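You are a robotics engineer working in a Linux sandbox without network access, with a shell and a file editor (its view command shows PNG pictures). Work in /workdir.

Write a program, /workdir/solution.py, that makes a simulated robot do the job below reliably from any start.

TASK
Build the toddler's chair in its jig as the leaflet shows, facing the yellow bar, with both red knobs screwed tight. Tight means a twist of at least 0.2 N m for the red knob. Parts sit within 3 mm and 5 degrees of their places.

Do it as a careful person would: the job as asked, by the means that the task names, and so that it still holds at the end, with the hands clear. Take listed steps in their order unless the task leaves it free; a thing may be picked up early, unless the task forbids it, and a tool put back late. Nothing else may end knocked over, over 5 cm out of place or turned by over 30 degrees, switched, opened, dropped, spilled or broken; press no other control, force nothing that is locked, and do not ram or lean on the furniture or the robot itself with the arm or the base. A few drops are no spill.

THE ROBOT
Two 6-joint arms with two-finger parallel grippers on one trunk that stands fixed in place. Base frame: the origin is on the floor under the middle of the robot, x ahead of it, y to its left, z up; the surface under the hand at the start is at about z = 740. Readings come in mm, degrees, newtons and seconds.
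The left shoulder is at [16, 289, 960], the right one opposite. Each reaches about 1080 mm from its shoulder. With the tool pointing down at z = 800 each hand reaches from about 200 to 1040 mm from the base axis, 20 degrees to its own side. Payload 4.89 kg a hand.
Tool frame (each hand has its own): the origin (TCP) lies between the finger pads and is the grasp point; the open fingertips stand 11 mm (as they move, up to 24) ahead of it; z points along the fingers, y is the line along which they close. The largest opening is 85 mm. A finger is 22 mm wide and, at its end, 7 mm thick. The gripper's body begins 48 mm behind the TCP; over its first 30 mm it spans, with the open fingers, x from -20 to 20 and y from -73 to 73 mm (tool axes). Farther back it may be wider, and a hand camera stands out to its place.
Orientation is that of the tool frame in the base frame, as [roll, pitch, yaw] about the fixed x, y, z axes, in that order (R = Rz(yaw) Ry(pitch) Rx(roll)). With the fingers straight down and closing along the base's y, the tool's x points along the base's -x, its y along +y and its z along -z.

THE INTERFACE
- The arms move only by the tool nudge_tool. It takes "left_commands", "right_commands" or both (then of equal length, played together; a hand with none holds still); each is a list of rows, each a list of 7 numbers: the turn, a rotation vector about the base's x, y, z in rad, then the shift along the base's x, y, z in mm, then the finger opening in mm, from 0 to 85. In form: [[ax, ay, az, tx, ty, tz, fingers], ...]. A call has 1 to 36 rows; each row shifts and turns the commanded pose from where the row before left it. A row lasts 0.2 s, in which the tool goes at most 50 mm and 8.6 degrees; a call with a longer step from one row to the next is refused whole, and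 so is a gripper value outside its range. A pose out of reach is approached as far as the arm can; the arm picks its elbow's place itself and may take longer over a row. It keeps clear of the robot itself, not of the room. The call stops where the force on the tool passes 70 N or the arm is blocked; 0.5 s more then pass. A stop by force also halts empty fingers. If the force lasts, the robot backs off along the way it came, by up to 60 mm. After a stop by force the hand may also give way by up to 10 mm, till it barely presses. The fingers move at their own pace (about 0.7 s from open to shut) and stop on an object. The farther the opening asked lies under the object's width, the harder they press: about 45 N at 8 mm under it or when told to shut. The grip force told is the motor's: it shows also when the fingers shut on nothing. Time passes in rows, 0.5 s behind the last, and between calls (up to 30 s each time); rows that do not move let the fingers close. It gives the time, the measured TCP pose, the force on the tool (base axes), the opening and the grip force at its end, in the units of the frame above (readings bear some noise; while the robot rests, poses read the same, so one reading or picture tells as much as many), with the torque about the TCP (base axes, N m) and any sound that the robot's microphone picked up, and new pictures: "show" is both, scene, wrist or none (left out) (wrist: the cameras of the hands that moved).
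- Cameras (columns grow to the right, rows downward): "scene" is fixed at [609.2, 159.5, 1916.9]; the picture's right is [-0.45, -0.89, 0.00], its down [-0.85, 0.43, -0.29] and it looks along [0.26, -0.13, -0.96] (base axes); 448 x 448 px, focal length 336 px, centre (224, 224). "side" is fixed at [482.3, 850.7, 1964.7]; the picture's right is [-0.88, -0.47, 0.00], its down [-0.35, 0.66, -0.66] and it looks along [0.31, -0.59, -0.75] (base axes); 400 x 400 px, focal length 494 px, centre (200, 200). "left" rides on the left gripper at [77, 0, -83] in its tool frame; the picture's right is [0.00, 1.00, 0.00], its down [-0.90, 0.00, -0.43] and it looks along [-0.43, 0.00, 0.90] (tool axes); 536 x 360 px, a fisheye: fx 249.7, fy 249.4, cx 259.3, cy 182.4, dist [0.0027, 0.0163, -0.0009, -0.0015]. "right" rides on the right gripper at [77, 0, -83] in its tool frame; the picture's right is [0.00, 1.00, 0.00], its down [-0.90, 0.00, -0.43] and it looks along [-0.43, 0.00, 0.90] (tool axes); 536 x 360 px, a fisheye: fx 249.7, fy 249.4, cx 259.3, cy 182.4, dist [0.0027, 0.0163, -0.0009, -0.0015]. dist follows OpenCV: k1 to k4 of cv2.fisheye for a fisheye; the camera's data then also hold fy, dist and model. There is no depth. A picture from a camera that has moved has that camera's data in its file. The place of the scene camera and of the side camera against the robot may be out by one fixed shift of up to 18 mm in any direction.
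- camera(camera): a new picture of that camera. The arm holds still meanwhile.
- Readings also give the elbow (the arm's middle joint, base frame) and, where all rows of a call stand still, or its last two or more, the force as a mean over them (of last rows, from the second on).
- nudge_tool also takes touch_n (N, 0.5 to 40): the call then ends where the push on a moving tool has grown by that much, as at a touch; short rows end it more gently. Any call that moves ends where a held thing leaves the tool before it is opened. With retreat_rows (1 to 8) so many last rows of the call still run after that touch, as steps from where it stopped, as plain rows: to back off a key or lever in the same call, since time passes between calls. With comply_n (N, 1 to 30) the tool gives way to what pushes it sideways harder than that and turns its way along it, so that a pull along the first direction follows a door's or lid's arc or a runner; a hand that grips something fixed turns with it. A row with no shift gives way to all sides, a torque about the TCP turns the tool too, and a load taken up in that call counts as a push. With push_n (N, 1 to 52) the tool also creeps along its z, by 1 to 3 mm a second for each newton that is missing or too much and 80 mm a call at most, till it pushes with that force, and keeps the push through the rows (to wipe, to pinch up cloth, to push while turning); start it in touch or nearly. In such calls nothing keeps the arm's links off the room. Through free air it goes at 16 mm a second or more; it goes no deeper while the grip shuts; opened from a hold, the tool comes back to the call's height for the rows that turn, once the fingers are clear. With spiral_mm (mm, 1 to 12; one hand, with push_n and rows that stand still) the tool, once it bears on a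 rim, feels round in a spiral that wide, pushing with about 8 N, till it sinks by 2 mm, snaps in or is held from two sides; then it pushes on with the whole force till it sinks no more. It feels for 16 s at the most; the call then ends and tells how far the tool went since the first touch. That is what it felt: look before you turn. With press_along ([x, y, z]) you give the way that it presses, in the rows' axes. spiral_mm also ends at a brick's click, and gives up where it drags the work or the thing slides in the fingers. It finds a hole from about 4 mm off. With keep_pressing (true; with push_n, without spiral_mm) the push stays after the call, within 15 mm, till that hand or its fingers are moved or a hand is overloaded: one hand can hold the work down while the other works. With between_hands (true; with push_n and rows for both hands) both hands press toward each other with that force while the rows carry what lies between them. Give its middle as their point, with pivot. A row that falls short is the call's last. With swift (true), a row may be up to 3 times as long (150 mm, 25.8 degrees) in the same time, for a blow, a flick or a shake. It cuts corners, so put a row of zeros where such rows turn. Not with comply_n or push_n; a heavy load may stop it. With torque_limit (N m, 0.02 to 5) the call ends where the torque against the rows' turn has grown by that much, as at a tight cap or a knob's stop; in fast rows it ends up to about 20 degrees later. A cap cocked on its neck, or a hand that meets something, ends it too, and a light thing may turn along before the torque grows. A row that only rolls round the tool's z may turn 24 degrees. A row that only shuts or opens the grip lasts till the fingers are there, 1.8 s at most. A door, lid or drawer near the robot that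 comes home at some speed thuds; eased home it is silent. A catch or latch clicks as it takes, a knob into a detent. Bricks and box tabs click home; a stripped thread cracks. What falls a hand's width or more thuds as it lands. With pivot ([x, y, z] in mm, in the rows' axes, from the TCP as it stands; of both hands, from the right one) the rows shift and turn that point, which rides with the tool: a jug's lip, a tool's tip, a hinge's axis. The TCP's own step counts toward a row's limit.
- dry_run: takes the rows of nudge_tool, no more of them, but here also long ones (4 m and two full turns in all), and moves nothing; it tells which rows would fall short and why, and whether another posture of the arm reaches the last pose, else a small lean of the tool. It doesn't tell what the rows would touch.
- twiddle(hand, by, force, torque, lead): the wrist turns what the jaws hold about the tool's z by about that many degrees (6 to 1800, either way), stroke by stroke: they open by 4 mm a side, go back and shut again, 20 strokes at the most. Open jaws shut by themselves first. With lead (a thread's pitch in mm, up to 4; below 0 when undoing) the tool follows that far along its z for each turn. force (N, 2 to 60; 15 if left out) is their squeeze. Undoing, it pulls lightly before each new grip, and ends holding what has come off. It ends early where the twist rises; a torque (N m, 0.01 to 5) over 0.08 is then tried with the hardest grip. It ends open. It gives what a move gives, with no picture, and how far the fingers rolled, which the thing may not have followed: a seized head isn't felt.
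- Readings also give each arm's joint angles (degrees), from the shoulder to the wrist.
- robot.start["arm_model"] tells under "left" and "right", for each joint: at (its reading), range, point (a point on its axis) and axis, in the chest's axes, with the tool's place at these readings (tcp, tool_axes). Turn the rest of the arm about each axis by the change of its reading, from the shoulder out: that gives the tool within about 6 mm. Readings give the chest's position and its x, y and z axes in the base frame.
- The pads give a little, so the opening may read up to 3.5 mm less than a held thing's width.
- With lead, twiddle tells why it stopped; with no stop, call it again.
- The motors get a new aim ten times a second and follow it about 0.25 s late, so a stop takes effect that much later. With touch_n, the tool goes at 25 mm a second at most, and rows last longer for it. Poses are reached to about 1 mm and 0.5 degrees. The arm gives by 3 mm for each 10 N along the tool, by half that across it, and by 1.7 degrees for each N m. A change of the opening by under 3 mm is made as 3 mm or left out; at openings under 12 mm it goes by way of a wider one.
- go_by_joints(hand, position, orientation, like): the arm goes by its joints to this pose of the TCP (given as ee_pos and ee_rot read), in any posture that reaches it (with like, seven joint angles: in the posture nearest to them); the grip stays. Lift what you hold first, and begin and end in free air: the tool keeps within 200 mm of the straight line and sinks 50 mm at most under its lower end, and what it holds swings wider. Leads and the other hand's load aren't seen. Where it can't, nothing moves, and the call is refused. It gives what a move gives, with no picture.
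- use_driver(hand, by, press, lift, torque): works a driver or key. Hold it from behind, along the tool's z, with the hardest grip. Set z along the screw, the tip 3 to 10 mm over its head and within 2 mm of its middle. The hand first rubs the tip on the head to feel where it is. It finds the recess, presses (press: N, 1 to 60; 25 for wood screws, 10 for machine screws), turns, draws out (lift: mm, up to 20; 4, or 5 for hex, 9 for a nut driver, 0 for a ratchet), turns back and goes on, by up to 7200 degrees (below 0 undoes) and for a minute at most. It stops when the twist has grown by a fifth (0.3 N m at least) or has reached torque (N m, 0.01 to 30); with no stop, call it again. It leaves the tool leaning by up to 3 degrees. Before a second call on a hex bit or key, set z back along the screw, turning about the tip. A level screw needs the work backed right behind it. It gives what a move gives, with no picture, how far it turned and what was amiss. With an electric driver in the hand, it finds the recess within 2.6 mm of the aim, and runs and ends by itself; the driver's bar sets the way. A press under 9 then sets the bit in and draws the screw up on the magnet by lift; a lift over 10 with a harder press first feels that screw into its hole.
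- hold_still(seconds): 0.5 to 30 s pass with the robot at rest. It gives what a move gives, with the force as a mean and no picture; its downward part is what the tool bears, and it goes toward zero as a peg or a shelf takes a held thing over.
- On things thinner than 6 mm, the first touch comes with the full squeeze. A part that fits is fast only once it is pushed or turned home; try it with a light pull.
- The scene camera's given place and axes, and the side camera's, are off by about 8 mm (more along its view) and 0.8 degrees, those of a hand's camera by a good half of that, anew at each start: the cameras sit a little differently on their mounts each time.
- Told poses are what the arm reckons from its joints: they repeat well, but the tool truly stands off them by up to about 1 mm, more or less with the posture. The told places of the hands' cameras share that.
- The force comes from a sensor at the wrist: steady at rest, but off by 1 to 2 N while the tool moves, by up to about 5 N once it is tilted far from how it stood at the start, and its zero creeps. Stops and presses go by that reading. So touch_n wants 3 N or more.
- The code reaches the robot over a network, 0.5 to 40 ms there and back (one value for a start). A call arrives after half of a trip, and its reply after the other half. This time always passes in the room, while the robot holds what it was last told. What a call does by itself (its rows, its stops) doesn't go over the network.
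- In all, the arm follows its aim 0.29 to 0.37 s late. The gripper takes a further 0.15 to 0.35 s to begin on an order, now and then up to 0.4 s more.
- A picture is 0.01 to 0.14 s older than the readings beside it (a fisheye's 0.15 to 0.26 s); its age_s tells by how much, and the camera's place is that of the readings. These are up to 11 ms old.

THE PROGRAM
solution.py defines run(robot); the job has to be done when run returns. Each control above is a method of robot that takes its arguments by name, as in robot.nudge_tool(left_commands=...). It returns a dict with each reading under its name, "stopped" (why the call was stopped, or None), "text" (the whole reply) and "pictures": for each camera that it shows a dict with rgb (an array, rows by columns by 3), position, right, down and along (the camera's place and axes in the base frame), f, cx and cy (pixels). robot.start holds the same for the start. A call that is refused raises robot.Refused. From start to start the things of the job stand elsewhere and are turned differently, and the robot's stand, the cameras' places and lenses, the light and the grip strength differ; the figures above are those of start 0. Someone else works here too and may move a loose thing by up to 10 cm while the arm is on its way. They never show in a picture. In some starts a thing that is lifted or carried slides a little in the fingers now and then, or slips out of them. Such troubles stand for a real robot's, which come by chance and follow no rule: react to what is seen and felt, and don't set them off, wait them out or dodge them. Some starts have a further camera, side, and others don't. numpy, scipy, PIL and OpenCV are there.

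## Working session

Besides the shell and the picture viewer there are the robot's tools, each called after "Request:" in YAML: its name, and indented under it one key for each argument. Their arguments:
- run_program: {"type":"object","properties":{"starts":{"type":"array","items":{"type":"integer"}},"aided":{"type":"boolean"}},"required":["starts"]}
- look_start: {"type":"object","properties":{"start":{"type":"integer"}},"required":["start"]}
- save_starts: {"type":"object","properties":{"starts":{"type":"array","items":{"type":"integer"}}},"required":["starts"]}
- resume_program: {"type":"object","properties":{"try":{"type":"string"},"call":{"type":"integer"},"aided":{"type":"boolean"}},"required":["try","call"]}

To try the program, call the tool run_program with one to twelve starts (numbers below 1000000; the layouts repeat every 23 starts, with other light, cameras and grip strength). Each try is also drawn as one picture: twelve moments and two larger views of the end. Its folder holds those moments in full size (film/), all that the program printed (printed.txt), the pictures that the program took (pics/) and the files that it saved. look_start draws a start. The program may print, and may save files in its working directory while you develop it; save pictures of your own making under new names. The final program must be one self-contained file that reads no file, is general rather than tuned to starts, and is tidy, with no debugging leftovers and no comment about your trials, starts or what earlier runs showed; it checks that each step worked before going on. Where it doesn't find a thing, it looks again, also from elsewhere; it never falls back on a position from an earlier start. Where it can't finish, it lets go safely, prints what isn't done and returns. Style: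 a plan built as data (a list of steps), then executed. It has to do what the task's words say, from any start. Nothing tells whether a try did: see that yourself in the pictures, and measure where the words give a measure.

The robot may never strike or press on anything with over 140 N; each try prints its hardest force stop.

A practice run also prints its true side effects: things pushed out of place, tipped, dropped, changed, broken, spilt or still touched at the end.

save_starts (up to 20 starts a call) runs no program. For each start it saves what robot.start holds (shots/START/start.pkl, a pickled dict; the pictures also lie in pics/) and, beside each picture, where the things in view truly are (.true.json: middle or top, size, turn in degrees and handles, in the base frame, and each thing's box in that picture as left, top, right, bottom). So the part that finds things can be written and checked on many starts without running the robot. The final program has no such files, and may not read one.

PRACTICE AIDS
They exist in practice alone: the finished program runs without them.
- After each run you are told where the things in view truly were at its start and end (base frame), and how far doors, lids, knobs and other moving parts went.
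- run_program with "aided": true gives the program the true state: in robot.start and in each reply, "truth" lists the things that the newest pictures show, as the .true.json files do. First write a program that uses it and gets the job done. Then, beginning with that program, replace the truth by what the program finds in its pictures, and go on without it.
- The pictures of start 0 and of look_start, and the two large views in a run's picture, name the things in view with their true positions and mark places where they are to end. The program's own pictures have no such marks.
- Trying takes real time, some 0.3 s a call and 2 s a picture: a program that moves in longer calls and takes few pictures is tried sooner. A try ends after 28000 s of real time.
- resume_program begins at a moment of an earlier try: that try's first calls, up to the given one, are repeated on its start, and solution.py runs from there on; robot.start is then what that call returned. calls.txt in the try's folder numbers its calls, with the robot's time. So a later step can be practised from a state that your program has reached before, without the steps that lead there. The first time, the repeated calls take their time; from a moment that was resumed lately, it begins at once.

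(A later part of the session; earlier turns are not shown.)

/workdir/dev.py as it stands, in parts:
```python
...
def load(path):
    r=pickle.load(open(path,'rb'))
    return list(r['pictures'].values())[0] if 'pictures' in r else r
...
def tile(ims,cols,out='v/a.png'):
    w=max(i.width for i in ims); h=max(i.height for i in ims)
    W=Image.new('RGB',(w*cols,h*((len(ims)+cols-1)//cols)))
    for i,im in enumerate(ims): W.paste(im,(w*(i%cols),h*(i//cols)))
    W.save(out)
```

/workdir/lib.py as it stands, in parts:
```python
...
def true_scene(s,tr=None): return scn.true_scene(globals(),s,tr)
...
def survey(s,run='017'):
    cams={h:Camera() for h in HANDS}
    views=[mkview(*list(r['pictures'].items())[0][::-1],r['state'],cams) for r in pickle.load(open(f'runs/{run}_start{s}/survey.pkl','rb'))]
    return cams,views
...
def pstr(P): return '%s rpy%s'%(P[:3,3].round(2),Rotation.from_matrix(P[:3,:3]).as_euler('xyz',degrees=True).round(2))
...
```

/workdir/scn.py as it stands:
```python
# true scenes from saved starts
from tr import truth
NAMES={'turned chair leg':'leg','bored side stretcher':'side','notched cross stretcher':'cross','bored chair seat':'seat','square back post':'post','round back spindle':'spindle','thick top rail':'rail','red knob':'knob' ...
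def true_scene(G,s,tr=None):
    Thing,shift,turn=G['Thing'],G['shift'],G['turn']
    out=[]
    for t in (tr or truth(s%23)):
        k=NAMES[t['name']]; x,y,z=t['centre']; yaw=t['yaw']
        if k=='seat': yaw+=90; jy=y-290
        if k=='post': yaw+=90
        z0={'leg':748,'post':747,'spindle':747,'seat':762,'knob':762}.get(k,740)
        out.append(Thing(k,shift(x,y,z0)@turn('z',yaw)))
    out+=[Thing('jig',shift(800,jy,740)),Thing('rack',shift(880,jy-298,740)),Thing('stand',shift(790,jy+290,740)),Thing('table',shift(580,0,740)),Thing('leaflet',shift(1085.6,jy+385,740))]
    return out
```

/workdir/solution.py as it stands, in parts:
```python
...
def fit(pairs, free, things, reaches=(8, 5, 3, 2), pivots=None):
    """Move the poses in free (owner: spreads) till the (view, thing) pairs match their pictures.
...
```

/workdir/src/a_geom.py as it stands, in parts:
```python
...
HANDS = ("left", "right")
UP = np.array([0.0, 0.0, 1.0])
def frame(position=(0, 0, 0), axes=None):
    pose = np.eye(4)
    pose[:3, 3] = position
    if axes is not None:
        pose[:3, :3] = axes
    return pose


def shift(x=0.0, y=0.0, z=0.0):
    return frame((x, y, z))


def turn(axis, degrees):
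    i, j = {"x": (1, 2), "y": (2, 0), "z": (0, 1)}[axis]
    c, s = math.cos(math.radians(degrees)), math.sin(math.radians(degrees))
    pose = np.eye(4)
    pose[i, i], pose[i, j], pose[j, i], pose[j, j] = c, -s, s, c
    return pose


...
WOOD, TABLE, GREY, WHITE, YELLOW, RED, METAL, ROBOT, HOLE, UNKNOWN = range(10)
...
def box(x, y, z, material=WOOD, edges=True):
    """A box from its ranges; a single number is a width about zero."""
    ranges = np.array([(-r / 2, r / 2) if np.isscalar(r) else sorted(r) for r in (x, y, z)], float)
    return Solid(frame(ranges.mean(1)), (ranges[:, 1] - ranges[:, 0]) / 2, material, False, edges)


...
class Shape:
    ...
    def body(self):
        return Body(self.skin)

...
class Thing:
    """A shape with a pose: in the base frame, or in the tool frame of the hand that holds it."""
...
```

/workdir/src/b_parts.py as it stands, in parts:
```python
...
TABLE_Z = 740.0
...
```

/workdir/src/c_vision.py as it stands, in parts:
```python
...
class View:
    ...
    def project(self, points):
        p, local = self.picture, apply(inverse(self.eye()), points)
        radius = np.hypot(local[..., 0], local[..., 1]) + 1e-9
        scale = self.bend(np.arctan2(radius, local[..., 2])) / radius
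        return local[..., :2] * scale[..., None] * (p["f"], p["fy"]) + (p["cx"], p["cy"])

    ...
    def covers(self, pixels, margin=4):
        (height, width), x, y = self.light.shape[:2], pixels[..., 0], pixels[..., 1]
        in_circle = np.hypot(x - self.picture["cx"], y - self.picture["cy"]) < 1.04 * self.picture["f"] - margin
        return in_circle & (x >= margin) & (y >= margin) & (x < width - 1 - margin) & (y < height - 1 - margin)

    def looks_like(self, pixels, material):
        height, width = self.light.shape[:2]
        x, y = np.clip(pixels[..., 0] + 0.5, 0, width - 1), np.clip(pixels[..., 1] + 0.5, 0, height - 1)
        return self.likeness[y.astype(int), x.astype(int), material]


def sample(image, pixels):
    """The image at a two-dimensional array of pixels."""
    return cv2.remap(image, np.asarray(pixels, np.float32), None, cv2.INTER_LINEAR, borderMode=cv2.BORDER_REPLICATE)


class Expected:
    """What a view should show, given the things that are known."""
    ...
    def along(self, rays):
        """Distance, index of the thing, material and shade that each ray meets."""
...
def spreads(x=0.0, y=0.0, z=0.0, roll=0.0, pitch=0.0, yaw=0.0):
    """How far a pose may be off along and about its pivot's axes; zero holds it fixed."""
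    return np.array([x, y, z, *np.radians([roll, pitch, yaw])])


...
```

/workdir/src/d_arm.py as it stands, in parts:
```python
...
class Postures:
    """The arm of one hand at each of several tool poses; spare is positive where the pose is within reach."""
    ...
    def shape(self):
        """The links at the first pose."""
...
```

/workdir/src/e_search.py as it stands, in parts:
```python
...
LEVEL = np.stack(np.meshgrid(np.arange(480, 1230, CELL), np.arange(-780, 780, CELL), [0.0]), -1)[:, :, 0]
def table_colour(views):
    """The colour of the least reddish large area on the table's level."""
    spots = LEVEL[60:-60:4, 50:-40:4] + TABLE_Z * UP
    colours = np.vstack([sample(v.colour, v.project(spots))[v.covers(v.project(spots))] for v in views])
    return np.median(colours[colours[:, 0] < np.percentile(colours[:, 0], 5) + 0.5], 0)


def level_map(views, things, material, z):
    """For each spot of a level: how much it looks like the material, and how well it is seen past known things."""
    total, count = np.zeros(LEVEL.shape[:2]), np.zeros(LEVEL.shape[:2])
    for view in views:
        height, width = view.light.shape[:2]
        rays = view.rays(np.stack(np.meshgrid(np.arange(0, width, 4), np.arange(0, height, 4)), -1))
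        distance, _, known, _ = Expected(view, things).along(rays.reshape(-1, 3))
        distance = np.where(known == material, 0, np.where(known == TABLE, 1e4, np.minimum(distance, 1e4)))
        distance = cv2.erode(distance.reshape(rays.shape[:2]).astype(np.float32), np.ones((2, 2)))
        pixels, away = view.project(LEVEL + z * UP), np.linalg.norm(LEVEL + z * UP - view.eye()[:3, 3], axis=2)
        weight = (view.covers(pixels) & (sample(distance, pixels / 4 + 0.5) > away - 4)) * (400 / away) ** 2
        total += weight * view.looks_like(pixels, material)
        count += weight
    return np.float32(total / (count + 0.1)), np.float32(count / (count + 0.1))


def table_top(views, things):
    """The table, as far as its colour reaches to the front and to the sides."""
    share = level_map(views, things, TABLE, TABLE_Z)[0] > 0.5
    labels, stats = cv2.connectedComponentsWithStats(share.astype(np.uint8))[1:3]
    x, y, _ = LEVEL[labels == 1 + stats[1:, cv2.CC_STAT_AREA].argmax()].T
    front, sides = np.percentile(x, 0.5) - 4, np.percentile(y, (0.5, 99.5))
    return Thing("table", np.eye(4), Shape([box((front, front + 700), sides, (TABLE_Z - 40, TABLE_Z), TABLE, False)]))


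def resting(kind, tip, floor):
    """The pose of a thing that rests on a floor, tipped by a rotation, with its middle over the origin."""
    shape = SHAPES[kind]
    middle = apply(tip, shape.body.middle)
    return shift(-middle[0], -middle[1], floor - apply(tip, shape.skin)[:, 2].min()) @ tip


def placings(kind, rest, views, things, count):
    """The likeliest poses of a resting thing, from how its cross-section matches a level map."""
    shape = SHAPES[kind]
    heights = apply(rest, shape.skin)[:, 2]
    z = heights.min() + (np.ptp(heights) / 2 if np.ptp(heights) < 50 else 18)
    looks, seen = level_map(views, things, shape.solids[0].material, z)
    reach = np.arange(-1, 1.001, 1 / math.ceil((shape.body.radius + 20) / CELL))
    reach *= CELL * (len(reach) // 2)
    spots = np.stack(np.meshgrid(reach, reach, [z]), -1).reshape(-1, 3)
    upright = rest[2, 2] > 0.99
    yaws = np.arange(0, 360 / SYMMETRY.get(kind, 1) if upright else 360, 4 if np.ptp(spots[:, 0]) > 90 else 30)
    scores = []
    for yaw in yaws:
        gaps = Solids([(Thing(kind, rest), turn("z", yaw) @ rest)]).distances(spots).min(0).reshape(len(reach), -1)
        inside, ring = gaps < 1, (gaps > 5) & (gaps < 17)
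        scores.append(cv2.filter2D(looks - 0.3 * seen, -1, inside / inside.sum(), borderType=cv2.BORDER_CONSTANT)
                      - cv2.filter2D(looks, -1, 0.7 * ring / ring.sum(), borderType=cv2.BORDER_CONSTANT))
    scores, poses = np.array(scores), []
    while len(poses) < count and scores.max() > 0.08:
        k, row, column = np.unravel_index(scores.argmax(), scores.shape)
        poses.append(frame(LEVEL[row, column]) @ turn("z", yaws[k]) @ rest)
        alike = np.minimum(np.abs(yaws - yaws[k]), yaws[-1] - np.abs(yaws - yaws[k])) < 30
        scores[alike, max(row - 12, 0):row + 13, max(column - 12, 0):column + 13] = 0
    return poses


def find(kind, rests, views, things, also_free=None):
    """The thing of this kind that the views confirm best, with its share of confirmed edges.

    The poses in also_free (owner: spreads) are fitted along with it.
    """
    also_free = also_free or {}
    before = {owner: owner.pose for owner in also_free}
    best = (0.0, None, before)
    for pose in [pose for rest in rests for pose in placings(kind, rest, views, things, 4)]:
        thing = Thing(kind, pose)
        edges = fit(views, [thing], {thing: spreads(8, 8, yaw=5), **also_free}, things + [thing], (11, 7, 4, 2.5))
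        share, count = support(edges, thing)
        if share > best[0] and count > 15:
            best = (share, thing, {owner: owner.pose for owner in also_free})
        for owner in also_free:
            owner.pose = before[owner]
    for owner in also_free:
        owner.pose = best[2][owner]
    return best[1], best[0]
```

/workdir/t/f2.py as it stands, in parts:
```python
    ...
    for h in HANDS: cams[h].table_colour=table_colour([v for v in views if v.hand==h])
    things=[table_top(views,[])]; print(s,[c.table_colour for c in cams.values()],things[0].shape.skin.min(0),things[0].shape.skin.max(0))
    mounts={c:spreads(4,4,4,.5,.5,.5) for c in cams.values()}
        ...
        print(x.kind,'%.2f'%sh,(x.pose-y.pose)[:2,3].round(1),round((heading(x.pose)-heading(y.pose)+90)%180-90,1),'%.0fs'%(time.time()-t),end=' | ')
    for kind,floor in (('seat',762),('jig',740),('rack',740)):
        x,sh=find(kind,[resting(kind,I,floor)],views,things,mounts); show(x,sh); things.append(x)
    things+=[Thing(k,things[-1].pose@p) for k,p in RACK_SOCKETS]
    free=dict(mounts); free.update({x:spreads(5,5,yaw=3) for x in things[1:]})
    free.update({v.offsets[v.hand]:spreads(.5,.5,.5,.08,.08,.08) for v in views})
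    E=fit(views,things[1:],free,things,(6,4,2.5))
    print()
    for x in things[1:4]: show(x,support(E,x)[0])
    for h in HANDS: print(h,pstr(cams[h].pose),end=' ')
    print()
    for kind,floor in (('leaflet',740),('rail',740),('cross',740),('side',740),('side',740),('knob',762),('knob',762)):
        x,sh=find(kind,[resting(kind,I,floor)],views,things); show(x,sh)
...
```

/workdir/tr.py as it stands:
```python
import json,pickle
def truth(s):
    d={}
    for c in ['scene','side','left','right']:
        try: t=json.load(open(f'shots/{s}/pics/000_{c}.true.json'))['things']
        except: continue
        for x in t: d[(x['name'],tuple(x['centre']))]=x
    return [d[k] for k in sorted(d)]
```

```bash
cd /workdir && python - <<'E'
s=open('src/e_search.py').read()
s=s.replace('''    z = heights.min() + (np.ptp(heights) / 2 if np.ptp(heights) < 50 else 18)
    looks, seen = level_map(views, things, shape.solids[0].material, z)
''','''    z, material = heights.min() + (np.ptp(heights) / 2 if np.ptp(heights) < 50 else 2), shape.solids[0].material
    looks, seen = level_map(views, things, (WHITE, WOOD) if material == WHITE else (material,), z)
''')
s=s.replace('def level_map(views, things, material, z):','def level_map(views, things, materials, z):').replace('looks like the material,','looks like one of the materials,')
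s=s.replace('np.where(known == material, 0,','np.where(np.isin(known, materials), 0,')
s=s.replace('total += weight * view.looks_like(pixels, material)','total += weight * np.max([view.looks_like(pixels, material) for material in materials], 0)')
s=s.replace('level_map(views, things, TABLE, TABLE_Z)','level_map(views, things, (TABLE,), TABLE_Z)')
open('src/e_search.py','w').write(s)
s=open('t/f2.py').read()
s=s.replace("('jig',740),('rack',740)","('jig',740),('leaflet',738.5),('rack',740)").replace("(('leaflet',740),('rail'","(('rail'").replace("things[1:4]","things[1:5]")
open('t/f2.py','w').write(s)
E
./py t/f2.py 0 10 2 > /tmp/o1 2>&1 & ./py t/f2.py 22 14 12 > /tmp/o2 2>&1; wait; cat /tmp/o1 /tmp/o2 | cut -c1-420 | grep -v array
```

```text
seat 0.88 [1.2 1.1] -0.0 3s | jig 0.77 [0.5 1.2] -0.0 5s | leaflet 0.95 [-1.7  0.9] 0.0 8s | rack 0.66 [0.3 1.1] 0.0 10s | 
seat 0.87 [-0.1  2.3] -0.1 11s | jig 0.79 [-0.6  1.4] -0.0 11s | leaflet 0.94 [-0.2  1.1] -0.0 11s | rack 0.92 [-0.5  0.7] 0.1 11s | left [ 2.78  0.68 -6.77] rpy[-0.36  0.32 -0.19] right [-2.45 -1.19  1.04] rpy[-0.37 -0.32 -0.06] 
rail 0.94 [-0.2  1.9] -0.1 13s | cross 0.86 [-0.1  1.8] -0.4 14s | side 0.86 [-0.9  1.6] 0.4 16s | side 0.75 [-0.5  0.5] -0.1 17s | knob 0.82 [-0.7  0.5] 89.0 18s | knob 0.76 [-0.6  0.5] -90.0 18s | 
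seat 0.92 [ 0.8 -0.6] -0.1 3s | jig 0.78 [-0.1 -0.4] -0.1 5s | leaflet 0.94 [-12.1 -22.9] -1.0 7s | rack 0.65 [-0.8 -0.8] -0.1 9s | 
seat 0.91 [-0.3  0.5] -0.1 10s | jig 0.81 [-0.9 -0.3] -0.1 10s | leaflet 0.93 [-12.1 -22. ] -1.0 10s | rack 0.93 [-0.9 -0.9] 0.0 10s | left [-4.11  0.96 -1.43] rpy[-0.11  0.22 -0.04] right [-2.09  1.24  9.23] rpy[ 0.79 -0.18  0.31] 
rail 0.54 [139.8 -74.8] 6.1 12s | cross 0.90 [-0.4 -0.5] -0.4 13s | side 0.85 [-1.3 -1.1] -0.5 15s | side 0.75 [-0.9 -0.2] 0.4 16s | knob 0.78 [-0.9 -1. ] 86.0 16s | knob 0.69 [-1.3 -1.5] 86.0 17s | 
seat 0.91 [-0.2 -1.4] -0.0 3s | jig 0.80 [-1.1 -0.8] -0.0 5s | leaflet 0.77 [  3.1 -54.7] 1.1 7s | rack 0.70 [-1.1  0.4] 0.1 9s | 
seat 0.92 [-0.5  0.2] -0.1 10s | jig 0.82 [-1.1 -0.7] -0.1 10s | leaflet 0.84 [  6.1 -54.7] 0.8 10s | rack 0.92 [-1.5 -1.4] -0.0 10s | left [1.7  3.24 0.49] rpy[0.28 0.14 0.07] right [ 7.71 -5.75 -3.07] rpy[ 0.79 -0.36 -0.09] 
rail 0.42 [145.   88.8] -9.8 11s | cross 0.82 [-0.6  0.2] 0.1 13s | side 0.79 [-1.6 -0.6] -0.0 14s | side 0.79 [-1.2 -1.5] -0.6 16s | knob 0.83 [-1.7 -1.5] -86.0 16s | knob 0.79 [-1.8 -1.3] 89.0 16s | 
seat 0.81 [ 0.1 -0.3] 0.1 3s | jig 0.77 [-0.3  0. ] 0.1 5s | leaflet 0.95 [-22.1 -60.6] 1.7 8s | rack 0.67 [-0.1  0.2] 0.1 10s | 
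seat 0.81 [-1.9  1.1] 0.1 11s | jig 0.79 [-1.8  0.2] 0.0 11s | leaflet 0.95 [-20.2 -60.8] 1.6 11s | rack 0.89 [-1.2 -0.4] 0.1 11s | left [ 6.98 -2.51 -3.38] rpy[ 0.73 -0.32 -0.05] right [-2.34 -2.11 -2.95] rpy[ 0.5  -0.38 -0.12] 
rail 0.49 [102.5 -54.1] -15.2 13s | cross 0.70 [-1.5  1.5] -0.7 14s | side 0.89 [-1.8  0.1] 0.1 16s | side 0.84 [-1.6 -0.6] 0.3 17s | knob 0.90 [-0.6 -0.8] 86.0 18s | knob 0.86 [-0.4 -0.4] 89.0 18s | 
seat 0.97 [-0.  -0.1] 0.1 3s | jig 0.82 [-0.5 -0.2] -0.1 5s | leaflet 0.43 [-45.1  27.2] -0.6 8s | rack 0.65 [-0.6  0.6] -0.0 9s | 
seat 0.97 [-0.7  0.8] -0.1 11s | jig 0.85 [-1.4  0. ] -0.1 11s | leaflet 0.80 [-61.2  19.2] 3.7 11s | rack 0.91 [-1.4 -0.6] 0.0 11s | left [ 3.38 -1.6   2.96] rpy[-0.3  -0.23  0.07] right [ 0.16 -0.36 -0.21] rpy[ 0.32 -0.03  0.23] 
rail 0.46 [68.8 -1.4] 2.0 12s | cross 0.85 [-0.9 -0.2] 0.2 14s | side 0.92 [-1.2 -0.6] -0.1 15s | side 0.89 [-1.7 -1.5] 0.0 17s | knob 0.74 [-1.6 -1. ] 77.0 17s | knob 0.71 [-0.9 -1.6] -89.0 18s | 
seat 0.86 [-0.2  0.4] 0.1 3s | jig 0.80 [0.1 0.5] 0.1 5s | leaflet 0.96 [-7.9 20. ] -3.8 7s | rack 0.68 [0.5 0.4] 0.1 9s | 
seat 0.86 [-1.1  1.2] 0.1 10s | jig 0.83 [-1.1  0.5] 0.0 10s | leaflet 0.95 [-5.5 19.4] -4.0 10s | rack 0.92 [-0.6 -0. ] 0.1 10s | left [  2.4    3.87 -12.27] rpy[ 0.47 -0.13  0.31] right [-0.83  0.46  2.74] rpy[ 0.2  -0.19 -0.15] 
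rail 0.65 [-265.4 -854.3] -76.0 12s | cross 0.80 [-1.1  1.5] -0.1 13s | side 0.94 [-1.2 -0.2] -0.3 14s | side 0.88 [-0.7 -0.7] -0.4 16s | knob 0.84 [-0.8 -0.2] 83.0 16s | knob 0.82 [-1.2 -0.2] 88.0 16s | 
```

```bash
cd /workdir && python - <<'E'
s=open('src/e_search.py').read()
s=s.replace("placings(kind, rest, views, things, 4)","placings(kind, rest, views, things, 6)").replace("spreads(8, 8, yaw=5), **also_free}, things + [thing], (11, 7, 4, 2.5))","spreads(20, 20, yaw=8), **also_free}, things + [thing], (16, 10, 6, 4, 2.5))")
open('src/e_search.py','w').write(s)
s=open('t/f2.py').read()
s=s.replace("views,things,mounts); show","views,things,{} if kind=='leaflet' else mounts); show")
s=s.replace("for x in things[1:]})","for x in things[1:] if x.kind!='leaflet'})").replace("E=fit(views,things[1:],free","E=fit(views,[x for x in things[1:] if x.kind!='leaflet'],free")
s=s.replace("    print()\n    for x in things[1:5]","    E+=fit(views,[things[3]],{things[3]:spreads(20,20,yaw=5)},things)\n    print()\n    for x in things[1:5]")
s=s.replace("(('rail',740),('cross',740),('side',740),('side',740),","(('side',740),('side',740),('cross',740),('rail',740),")
open('t/f2.py','w').write(s)
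E
./py t/f2.py 0 10 2 > /tmp/o1 2>&1 & ./py t/f2.py 22 14 12 > /tmp/o2 2>&1; wait; cat /tmp/o1 /tmp/o2 | cut -c1-420 | grep -v array | sed 's/left.*//'; python -c "
from tr import truth
print([(t['name'],t['centre'],t['yaw']) for t in truth(12) if t['size'][0]>170])"
```

```text
seat 0.88 [1.3 1.1] -0.0 3s | jig 0.77 [0.5 1.2] -0.0 6s | leaflet 0.81 [3.2 2.8] -0.0 8s | rack 0.65 [0.2 1.1] 0.0 11s | 
seat 0.87 [0.7 2. ] -0.1 12s | jig 0.78 [0.  1.3] -0.1 12s | leaflet 0.91 [1.2 1.1] -0.0 12s | rack 0.92 [0.1 0.4] 0.1 12s | 
side 0.88 [-0.4  1.4] 0.4 14s | side 0.77 [0.1 0.5] -0.1 16s | cross 0.87 [0.9 1.5] -0.4 18s | rail 0.96 [0.6 1.5] -0.1 19s | knob 0.83 [-0.2  0.2] 89.0 20s | knob 0.78 [-0.3  0.3] 90.0 20s | 
seat 0.92 [ 0.8 -0.6] -0.1 3s | jig 0.78 [-0.1 -0.4] -0.1 6s | leaflet 0.88 [-10.4 -21.6] -1.0 8s | rack 0.66 [-0.8 -0.8] -0.2 10s | 
seat 0.91 [0.6 0.2] -0.2 11s | jig 0.80 [-0.3 -0.4] -0.1 11s | leaflet 0.92 [-10.9 -22.3] -1.1 11s | rack 0.93 [-0.7 -1.2] -0.1 11s | 
side 0.86 [-1.1 -1.3] -0.6 13s | side 0.73 [-0.5 -0.1] 0.3 15s | cross 0.93 [ 0.5 -1.2] -0.5 17s | rail 0.98 [0.6 0.1] -0.6 18s | knob 0.78 [-0.8 -1.1] 86.0 19s | knob 0.69 [-1.3 -1.7] 86.0 19s | 
seat 0.91 [-0.2 -1.5] -0.0 3s | jig 0.80 [-1.1 -0.8] -0.0 6s | leaflet 0.72 [  6.9 -54. ] 0.7 8s | rack 0.70 [-1.2  0.5] 0.1 10s | 
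seat 0.92 [-0.5  0. ] -0.1 11s | jig 0.82 [-0.9 -0.6] -0.1 11s | leaflet 0.82 [  6.3 -54.2] 0.8 11s | rack 0.92 [-1.  -1.2] 0.0 11s | 
side 0.80 [-0.8 -1.3] -0.5 13s | side 0.79 [-1.2 -0.5] 0.1 15s | cross 0.79 [-0.4 -0.1] 0.1 16s | rail 0.46 [144.9 110.6] -10.0 18s | knob 0.82 [-1.1 -1.4] -86.0 19s | knob 0.79 [-1.2 -1.1] 89.0 19s | 
seat 0.81 [ 0.  -0.3] 0.1 3s | jig 0.77 [-0.3  0. ] 0.1 6s | leaflet 0.85 [-18.  -59.8] 1.6 9s | rack 0.67 [-0.1  0.2] 0.1 11s | 
seat 0.81 [-1.   0.7] 0.1 12s | jig 0.79 [-1.   0.1] 0.1 12s | leaflet 0.87 [-18.8 -60.2] 1.6 12s | rack 0.89 [-0.2 -0.3] 0.1 12s | 
side 0.89 [-0.8  0.2] 0.1 14s | side 0.84 [-0.7 -0.5] 0.3 16s | cross 0.71 [-0.8  1.3] -0.6 18s | rail 0.98 [-0.2  1.8] -0.3 20s | knob 0.91 [ 0.3 -0.8] 86.0 20s | knob 0.86 [ 0.4 -0.2] 89.0 21s | 
seat 0.97 [-0.  -0.2] 0.1 3s | jig 0.82 [-0.5 -0.2] -0.1 6s | leaflet 0.72 [-59.6  19.5] 3.9 9s | rack 0.63 [-1.1  0.7] -0.0 10s | 
seat 0.96 [-0.2  0.5] -0.1 12s | jig 0.85 [-0.8 -0. ] -0.1 12s | leaflet 0.77 [-60.6  19.3] 3.8 12s | rack 0.91 [-0.8 -0.7] 0.0 12s | 
side 0.93 [-0.4 -0.5] -0.1 14s | side 0.90 [-1.1 -1.5] 0.0 15s | cross 0.86 [-0.3 -0.3] 0.2 17s | rail 0.45 [69.5 -1.8] 2.1 19s | knob 0.74 [-1.3 -1.2] 77.0 19s | knob 0.68 [-0.3 -1.7] -89.0 20s | 
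seat 0.85 [-0.2  0.4] 0.1 3s | jig 0.80 [0.1 0.5] 0.1 6s | leaflet 0.90 [-3.5 20.7] -4.0 9s | rack 0.68 [0.4 0.5] 0.1 11s | 
seat 0.87 [-0.4  1. ] 0.1 12s | jig 0.83 [-0.4  0.5] 0.0 12s | leaflet 0.91 [-4.3 20. ] -4.0 12s | rack 0.93 [ 0.  -0.1] 0.1 12s | 
side 0.94 [-0.3 -0.3] -0.2 14s | side 0.89 [-0.1 -0.5] -0.4 16s | cross 0.81 [-0.3  1.1] -0.2 18s | rail 0.98 [0.8 0.2] -0.4 19s | knob 0.84 [-0.5 -0.3] 88.0 20s | knob 0.83 [-0.2 -0.2] 83.0 20s | 
[('bored chair seat', [790.0, 340.0, 770.0], -90.0), ('bored side stretcher', [650.0, -195.0, 748.0], -79.0), ('bored side stretcher', [1038.0, -142.0, 748.0], 179.0), ('notched cross stretcher', [935.0, 439.0, 748.0], -88.0), ('thick top rail', [1048.0, 51.0, 757.0], -104.0)]
```

```bash
cd /workdir && cat > t/f3.py <<'E'
from lib import *
ims=[]
for s,lf in ((2,(6.3,-54.2,.8)),(14,(-60.6,19.3,3.8))):
    cams,views=survey(s); things=true_scene(s)
    for h in HANDS: cams[h].table_colour=table_colour([v for v in views if v.hand==h])
    big=[x for x in things if x.kind in('jig','seat','rack')]
    fit(views,big,{c:spreads(4,4,4,.6,.6,.6) for c in cams.values()},things,(14,10,6,4))
    things[-1].pose=shift(lf[0],lf[1])@things[-1].pose@turn('z',lf[2])
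    rail=[x for x in things if x.kind=='rail'][0]; things.remove(rail)
    print(pstr(rail.pose))
    for p in placings('rail',resting('rail',np.eye(4),740),views,things,6): print('  ',pstr(p))
    a,b=level_map(views,things,(WOOD,),757)
    ims+=[Image.fromarray((np.dstack([a,a,b*0.6])*255).astype(np.uint8)).rotate(90,expand=True).transpose(Image.FLIP_LEFT_RIGHT).resize((1040,500))]
tile(ims,1)
E
./py t/f3.py
```

```text
[958. 414. 740.] rpy[  0.   0. -79.]
   [1092.  438.  740.] rpy[ 0.  0. 92.]
   [1089.  498.  740.] rpy[ 0.  0. 92.]
   [1092.  399.  740.] rpy[ 0.  0. 92.]
   [1095.  360.  740.] rpy[ 0.  0. 92.]
   [1092.  321.  740.] rpy[ 0.  0. 88.]
   [1089.  537.  740.] rpy[ 0.  0. 92.]
[975. 259. 740.] rpy[  0.   0. -88.]
   [1020.  438.  740.] rpy[ 0.  0. 96.]
   [1023.  399.  740.] rpy[ 0.  0. 96.]
   [1032.  255.  740.] rpy[ 0.  0. 92.]
   [1026.  354.  740.] rpy[ 0.  0. 96.]
   [1029.  315.  740.] rpy[ 0.  0. 96.]
   [1017.  477.  740.] rpy[ 0.  0. 96.]
```

View /workdir/v/a.png

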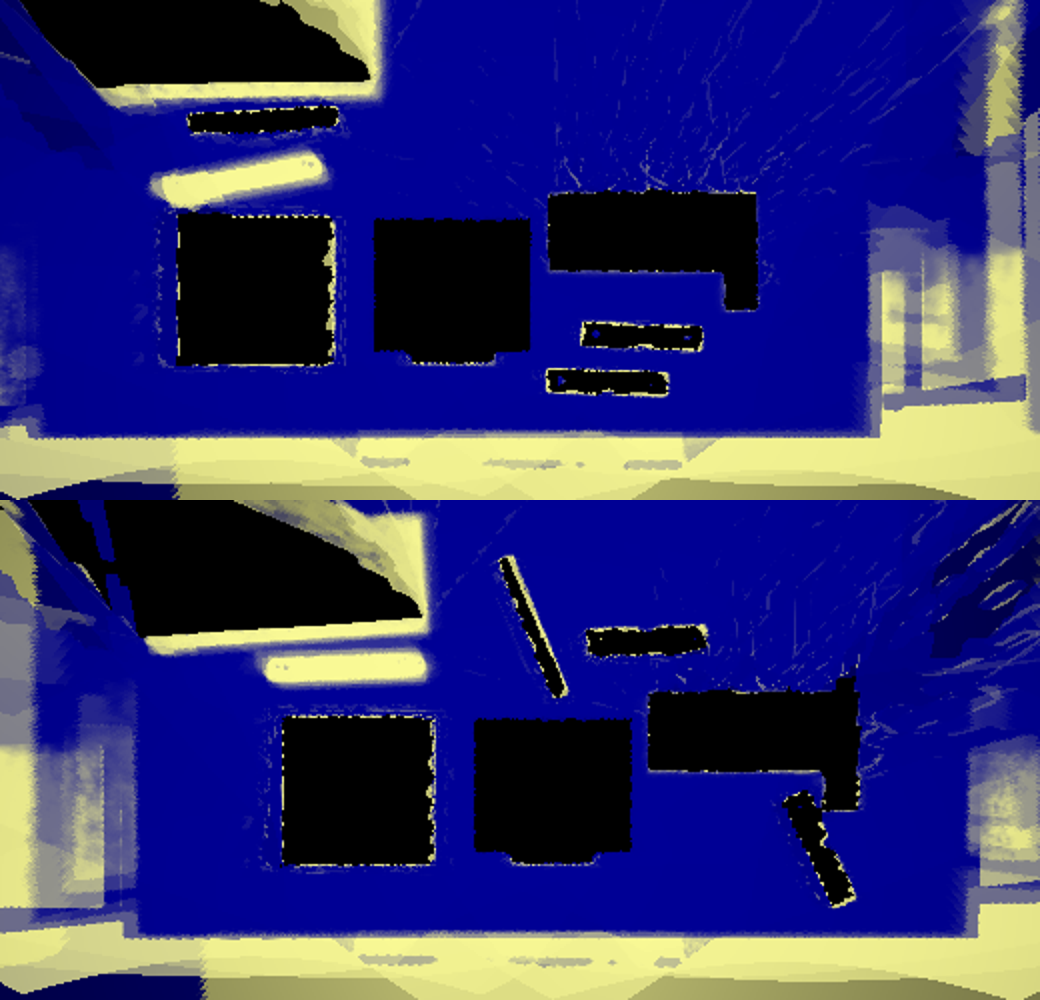

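```bash
cd /workdir && python - <<'E'
s=open('src/e_search.py').read()
a=s.index('def level_map'); b=s.index('def resting')
s=s[:a]+'''def table_top(views):
    """The table, as far as its colour reaches to the front and to the sides."""
    pixels = [view.project(LEVEL + TABLE_Z * UP) for view in views]
    votes = sum(view.looks_like(p, TABLE) * view.covers(p) for view, p in zip(views, pixels))
    area = cv2.morphologyEx((votes > 1.5).astype(np.uint8), cv2.MORPH_OPEN, np.ones((5, 5)))
    labels, stats = cv2.connectedComponentsWithStats(area)[1:3]
    x, y, _ = LEVEL[labels == 1 + stats[1:, cv2.CC_STAT_AREA].argmax()].T
    front, sides = np.percentile(x, 0.5) - 4, np.percentile(y, (0.2, 99.8))
    return Thing("table", np.eye(4), Shape([box((front, front + 700), sides, (TABLE_Z - 40, TABLE_Z), TABLE, False)]))


def level_map(views, things, materials, z):
    """For each spot of a level: how much it looks like the materials and unlike known things, and how well it is seen."""
    total, count = np.zeros(LEVEL.shape[:2]), np.zeros(LEVEL.shape[:2])
    for view in views:
        height, width = view.light.shape[:2]
        rays = view.rays(np.stack(np.meshgrid(np.arange(0, width, 4), np.arange(0, height, 4)), -1))
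        distance, _, known, _ = (a.reshape(rays.shape[:2]) for a in Expected(view, things).along(rays.reshape(-1, 3)))
        distance = np.where(np.isin(known, materials + (UNKNOWN,)), 0, distance).astype(np.float32)
        pixels, away = view.project(LEVEL + z * UP), np.linalg.norm(LEVEL + z * UP - view.eye()[:3, 3], axis=2)
        free = sample(cv2.erode(distance, np.ones((2, 2))), pixels / 4 + 0.5) > 0.96 * away
        weight = (view.covers(pixels) & free) * (400 / away) ** 2
        behind = cv2.remap(known.astype(np.uint8), np.float32(pixels / 4), None, cv2.INTER_NEAREST)
        looks = np.max([view.looks_like(pixels, material) for material in materials], 0)
        total += weight * looks * (1 - view.looks_like(pixels, behind))
        count += weight
    return np.float32(total / (count + 0.1)), np.float32(count / (count + 0.1))


'''+s[b:]
s=s.replace("inside, ring = gaps < 1, (gaps > 5) & (gaps < 17)","inside, ring = gaps < 1, np.abs(gaps - 10 - 0.6 * (z - heights.min())) < 6")
s=s.replace("shape.body.radius + 20","shape.body.radius + 28")
open('src/e_search.py','w').write(s)
s=open('t/f2.py').read()
s=s.replace("table_top(views,[])","table_top(views)").replace("print(s,[c.table_colour for c in cams.values()],","print(s,")
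open('t/f2.py','w').write(s)
E
./py t/f2.py 0 10 2 > /tmp/o1 2>&1 & ./py t/f2.py 22 14 12 > /tmp/o2 2>&1; wait; cat /tmp/o1 /tmp/o2 | cut -c1-420 | sed 's/left.*//'
```

```text
0 [ 566. -744.  700.] [1266.  678.  740.]
seat 0.87 [1.3 1.1] -0.0 3s | jig 0.77 [0.5 1.2] -0.0 6s | leaflet 0.81 [3.2 2.8] -0.0 8s | rack 0.65 [0.2 1.1] 0.0 11s | 
seat 0.87 [0.7 2. ] -0.1 12s | jig 0.78 [0.  1.3] -0.1 12s | leaflet 0.91 [1.2 1.1] -0.0 12s | rack 0.92 [0.1 0.4] 0.1 12s | 
side 0.85 [-0.5  1.4] 0.4 14s | side 0.77 [0.1 0.5] -0.2 15s | cross 0.87 [0.9 1.5] -0.4 17s | rail 0.96 [0.6 1.5] -0.1 19s | knob 0.81 [-0.1  0.2] 89.0 19s | knob 0.78 [-0.3  0.3] 90.0 20s | 
10 [ 563. -768.  700.] [1263.  756.  740.]
seat 0.92 [ 0.8 -0.6] -0.1 3s | jig 0.78 [-0.1 -0.4] -0.1 6s | leaflet 0.88 [-10.3 -21.6] -1.0 9s | rack 0.66 [-0.8 -0.9] -0.2 11s | 
seat 0.91 [0.6 0.2] -0.2 12s | jig 0.80 [-0.3 -0.4] -0.1 12s | leaflet 0.93 [-10.9 -22.2] -1.1 12s | rack 0.93 [-0.7 -1.2] -0.1 12s | 
side 0.86 [-1.1 -1.3] -0.6 14s | side 0.74 [-0.4 -0.1] 0.3 16s | cross 0.93 [ 0.5 -1.2] -0.5 18s | rail 0.98 [0.5 0.1] -0.6 20s | knob 0.78 [-0.8 -1.1] 86.0 21s | knob 0.67 [-1.3 -1.4] 86.0 21s | 
2 [ 569. -588.  700.] [1269.  777.  740.]
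seat 0.91 [-0.2 -1.5] -0.0 3s | jig 0.80 [-1.1 -0.8] -0.0 6s | leaflet 0.72 [  6.9 -54. ] 0.7 9s | rack 0.70 [-1.2  0.5] 0.1 11s | 
seat 0.91 [-0.5  0. ] -0.1 13s | jig 0.82 [-0.9 -0.6] -0.1 13s | leaflet 0.82 [  6.3 -54.1] 0.8 13s | rack 0.91 [-1.  -1.2] 0.0 13s | 
side 0.80 [-0.8 -1.3] -0.5 15s | side 0.79 [-1.2 -0.5] 0.1 17s | cross 0.80 [-0.4 -0.1] 0.1 19s | rail 0.97 [-0.   0.3] -0.5 21s | knob 0.83 [-1.2 -1.4] -86.0 22s | knob 0.79 [-1.2 -1.2] 89.0 22s | 
22 [ 569. -633.  700.] [1269.  777.  740.]
seat 0.81 [ 0.  -0.3] 0.1 3s | jig 0.77 [-0.3  0. ] 0.1 6s | leaflet 0.86 [-18.  -59.8] 1.6 8s | rack 0.67 [-0.1  0.2] 0.1 11s | 
seat 0.81 [-1.   0.7] 0.1 12s | jig 0.79 [-1.   0.1] 0.1 12s | leaflet 0.88 [-18.9 -60.2] 1.6 12s | rack 0.89 [-0.2 -0.3] 0.1 12s | 
side 0.89 [-0.8  0.2] 0.2 14s | side 0.84 [-0.7 -0.5] 0.3 16s | cross 0.71 [-0.8  1.2] -0.6 18s | rail 0.98 [-0.2  1.8] -0.4 20s | knob 0.90 [ 0.3 -0.8] 86.0 20s | knob 0.86 [ 0.4 -0.2] 89.0 21s | 
14 [ 568.87 -717.    700.  ] [1268.87  621.    740.  ]
seat 0.97 [-0.  -0.2] 0.1 3s | jig 0.82 [-0.5 -0.2] -0.1 6s | leaflet 0.72 [-59.6  19.5] 3.9 8s | rack 0.63 [-1.1  0.7] -0.0 10s | 
seat 0.96 [-0.2  0.5] -0.1 11s | jig 0.85 [-0.8 -0. ] -0.1 11s | leaflet 0.77 [-60.6  19.3] 3.8 11s | rack 0.91 [-0.8 -0.7] 0.0 11s | 
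side 0.92 [-0.4 -0.5] -0.1 13s | side 0.90 [-1.1 -1.5] 0.0 15s | cross 0.85 [-0.2 -0.3] 0.2 17s | rail 0.95 [0.7 0.8] -0.0 19s | knob 0.74 [-1.2 -1.3] 77.0 19s | knob 0.71 [-0.3 -1.8] -89.0 19s | 
12 [ 569. -618.  700.] [1269.  744.  740.]
seat 0.85 [-0.2  0.4] 0.1 3s | jig 0.80 [0.1 0.5] 0.1 5s | leaflet 0.90 [-3.5 20.7] -4.0 8s | rack 0.68 [0.4 0.5] 0.1 10s | 
seat 0.87 [-0.4  1. ] 0.1 11s | jig 0.83 [-0.4  0.5] 0.0 11s | leaflet 0.91 [-4.3 20. ] -4.0 11s | rack 0.93 [ 0.  -0.1] 0.1 11s | 
side 0.94 [-0.3 -0.3] -0.2 13s | side 0.89 [-0.  -0.5] -0.4 15s | cross 0.81 [-0.3  1.2] -0.2 17s | rail 0.98 [0.8 0.2] -0.4 19s | knob 0.84 [-0.2 -0.2] 83.0 19s | knob 0.84 [-0.5 -0.3] 88.0 20s | 
```

```bash
cd /workdir && for r in 010 011; do echo "== $r"; awk '/^def run/,0' runs/${r}_start0/solution.py | cut -c1-220 | tail -42; done; grep -n "hardest" runs/011_start0/printed.txt | head -3; tail -14 runs/011_start0/printed.txt | cut -c1-230
```

```text
== 010
def run(robot):
    b=B(robot); h='left'; b.g[h]=10
    b.go(h,[850,280,960]); b.go(h,[635,60,960]); b.go(h,[635,60,775]);b.by(h,[0,0,-14],5,touch_n=6); b.grip(h,44); b.by(h,[0,0,80],4)
    b.go(h,[635,0,830],tool(-90,0)); b.go(h,[635,0,765],step=12); b.grip(h,10); b.by(h,[0,0,180],6); b.shot(h,'a2')
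    b.go(h,[801.5,0,940]); b.go(h,[801.5,1,845]); b.shot(h,'a3'); b.by(h,[0,0,-28],10,touch_n=10); b.shot(h,'a4'); b.by(h,[0,0,0],3)
    b.grip(h,40); b.by(h,[0,0,130],5); b.shot(h,'a5'); b.truth('cross')
    b.go(h,[600,290,1000],tool(0,0))
    b.go('right',[660,20,900],tool(70,45))
    b.go(h,[600,290,900],tool(0,64,90),40)
    b.go(h,[650,290,800],step=20); b.go(h,[655,290,779.5],step=10); b.shot(h,'s0')
    b.go(h,[690,290,779.5],step=5,touch_n=4); b.shot('right','s1')
    # lift and level about the contact point
    n=12; rv=np.radians([0,-12,0])/n
    b.rows(h,[[*rv,5/n,0,45/n,40]]*n,'lift',pivot=[-10,0,-17]); b.shot('right','s2'); b.truth('seat')
    b.grip(h,0); b.shot('right','s3'); b.truth('seat')
    rv=np.radians([0,-14,0])/n
    b.rows(h,[[*rv,0,0,20/n,0]]*n,'level'); b.by(h,[0,0,0],3); b.shot('right','s4'); b.shot(h,'s5'); b.truth('seat')
    b.by(h,[0,0,90],8); robot.hold_still(seconds=10); b.by(h,[0,0,0],3);  b.shot('right','s6'); b.truth('seat')
== 011
def run(robot):
    b=B(robot); h='left'; b.g[h]=0; b.g['right']=56
    b.go('right',[620,-260,1000],tool(70,45))
    b.go('right',[700,-215,930],tool(70,55)); 
    b.go(h,[696.7,0.4,936],step=20); b.shot('right','t0'); b.truth('seat')
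    b.go(h,[696.7,0.4,910],step=10); b.shot('right','t1'); b.shot(h,'t1l'); b.truth('seat')
    for i in range(8):
        b.by(h,[0,0,-3],2,touch_n=8); b.truth('seat')
        if b.last['stopped']: break
    b.shot('right','t2'); b.by(h,[0,0,0],3)
    b.grip(h,34); b.truth('seat'); b.by(h,[-60,0,0],6); b.truth('seat'); b.shot('right','t3'); b.truth('leg')
    b.go(h,[600,250,1000],tool(0,45))
    h='right'
    b.go(h,[700,-168,960],tool(0,60),44)
    b.go(h,[850,-168,880],tool(0,60)); b.shot(h,'p0')
    b.go(h,[909,-168,851],step=10,touch_n=5); b.shot(h,'p1'); b.grip(h,8); b.truth('post')
    b.by(h,[0,0,40],8); b.by(h,[0,0,140],6); b.shot(h,'p2'); b.truth('post')
    b.go(h,[894,-96,1030]); b.go(h,[894,-96,1006],step=10); b.shot(h,'p3'); b.truth('post')
    b.by(h,[0,0,-26],13,touch_n=8); b.shot(h,'p4'); b.truth('post')
    b.by(h,[0,0,0],3)
    b.grip(h,40); b.truth('post'); b.by(h,[-52,0,30],6); b.shot(h,'p5'); b.truth('post')
```

```bash
cd /workdir && for r in 014 016; do echo "== $r"; awk '/^def run/,0' runs/${r}_start0/solution.py | cut -c1-200 | tail -36; done; tail -22 runs/016_start0/printed.txt | cut -c1-170
```

```text
== 014
def run(robot):
    b=B(robot); h='right'; b.g['right']=46; b.g['left']=60
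    T=45
    def at(c,az):  # c: knob foot
        return np.array(c)+rz(az)@np.array([-7,0,26.0])
    b.go('left',[790,-10,1120],tool(-35,65))
    b.go(h,[700,-300,1000],tool(0,T))
    k=[784,-432,762]
    b.go(h,at(k,0)+[-20,0,70]); b.shot(h,'k0'); b.go(h,at(k,0)+[0,0,30],step=10); b.go(h,at(k,0),step=10,touch_n=5); b.shot(h,'k1')
    b.grip(h,10); b.by(h,[0,0,40],8); b.shot(h,'k2'); b.truth('knob')
    b.go(h,[780,-300,1140],tool(30,T)); b.go(h,at([901,-96,1110],75),tool(75,T)); b.go(h,at([901,-96,1097],75),step=5); b.shot(h,'k3'); b.shot('left','k4'); b.truth('knob')
    for i in range(8):
        b.by(h,[0,0,-2],1,touch_n=4); b.by(h,[0,0,0],2)
        if b.last[h+'_contact_force'][2]>4: break
    b.truth('knob'); b.shot('left','k5')
    az=75
    def swing(d,dz=0,**kw):
        nonlocal az
        n=int(math.ceil(abs(d)/8))
        b.rows(h,[[0,0,math.radians(d/n),0,0,dz/n,b.g[h]]]*n,'swing',pivot=[float(x) for x in rz(az)@np.array([7,0,0])],**kw); az+=d
    for i in range(3):
        swing(-40,torque_limit=0.3); b.by(h,[0,0,0],2); b.truth('knob')
    b.shot('left','k6'); b.shot(h,'k7')
    b.grip(h,38); b.truth('knob');  swing(120); b.truth('knob'); b.shot('left','k8')
    for j in range(3):
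        b.grip(h,10); swing(-120,torque_limit=0.3); b.by(h,[0,0,0],2); b.truth('knob'); b.grip(h,38); swing(120)
    b.shot('left','k9')
== 016
def run(robot):
    b=B(robot); h='right'; b.g['right']=10; b.g['left']=60
    def swing(d,dz=0,pre=[],post=[],st=8,**kw):
        n=int(math.ceil(abs(d)/st))
        z=b.R(h)[:,2]; a=z[:2]/np.hypot(*z[:2])
        b.rows(h,pre+[[0,0,math.radians(d/n),0,0,dz/n,b.g[h]]]*n+post,'swing%d'%d,pivot=[float(7*a[0]),float(7*a[1]),0],**kw)
    still=lambda g:[[0]*6+[g]]
    def foot():
        return [t for t in robot.camera(camera='scene')['truth'] if 'knob' in t['name'] and t['centre'][2]>1000][0]['foot_top_z'][0]
    fine=False
    for j in range(22):
        b.g[h]=10
        if not fine: swing(-110,-110/360,post=still(10)*2)
        else:
            for i in range(10):
                swing(-11,-11/360,post=still(10)*2)
                if b.last[h+'_ft_torque'][2]>0.35: b.truth('knob')
                if b.last[h+'_ft_torque'][2]>0.9: return
        if j>11:
            b.truth('knob'); fine=foot()<=1080
        b.g[h]=38; swing(110,pre=still(38),post=still(10))
```

```bash
cd /workdir && grep -n -i "press" runs/011_start0/printed.txt runs/011_start0/calls.txt | head -5 | cut -c1-250; sed -n 1,40p runs/011_start0/printed.txt | cut -c1-200; cat > t/a1.py <<'E'
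from lib import *
for n in ('t1l','t2','t3'):
    r=pickle.load(open(f'runs/011_start0/{n}.pkl','rb')); st=r['state']
    print(n,st['left_ee_pos'],st['left_ee_rot'],st['left_joint angles'],st['left_elbow'],[ (k,v) for k,v in st.items() if 'hard' in k])
    P=frame(st['left_ee_pos'],Rotation.from_euler('xyz',st['left_ee_rot'],degrees=True).as_matrix())
    A=Postures('left',P); print(A.spare); 
for l in A.links: print(l[0][0].round(),l[1][0].round(),l[2])
E
./py t/a1.py; tail -30 runs/016_start0/printed.txt | cut -c1-170 | head -0; ls runs/016_start0 runs/015_start0
```

```text
t1l [696.7, 0.4, 910.2] [90.0, 0.1, 89.7] [33.2, 62.4, 0.0, 89.8, 242.2, 122.9, -90.0] [371.0, 208.0, 1157.0] []
[23.36]
t2 [696.7, 0.9, 889.8] [89.8, 0.1, 89.7] [33.1, 65.0, 0.0, 88.6, 243.8, 122.8, -90.0] [379.0, 203.9, 1139.9] [('hardest press of base, trunk or arm so far', '31 N')]
[18.53]
t3 [636.6, 1.2, 887.3] [90.0, 0.5, 89.7] [36.8, 62.9, 0.0, 96.2, 249.1, 126.5, -89.5] [359.0, 188.0, 1154.1] [('hardest press of base, trunk or arm so far', '36 N')]
[2.61]
[-23. 309. 960.] [ 280.   83. 1154.] 62
[ 363.  193. 1154.] [ 280.   83. 1154.] 62
[ 363.  193. 1154.] [475. 110. 787.] 44
[484. 122. 787.] [395.   2. 787.] 52
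[395.   2. 772.] [395.   2. 887.] 45
[375.   3. 887.] [455.   2. 887.] 42
runs/015_start0:
calls.txt
film
film.png
log.txt
pics
printed.txt
solution.py

runs/016_start0:
calls.txt
film
film.png
log.txt
pics
printed.txt
solution.py
```

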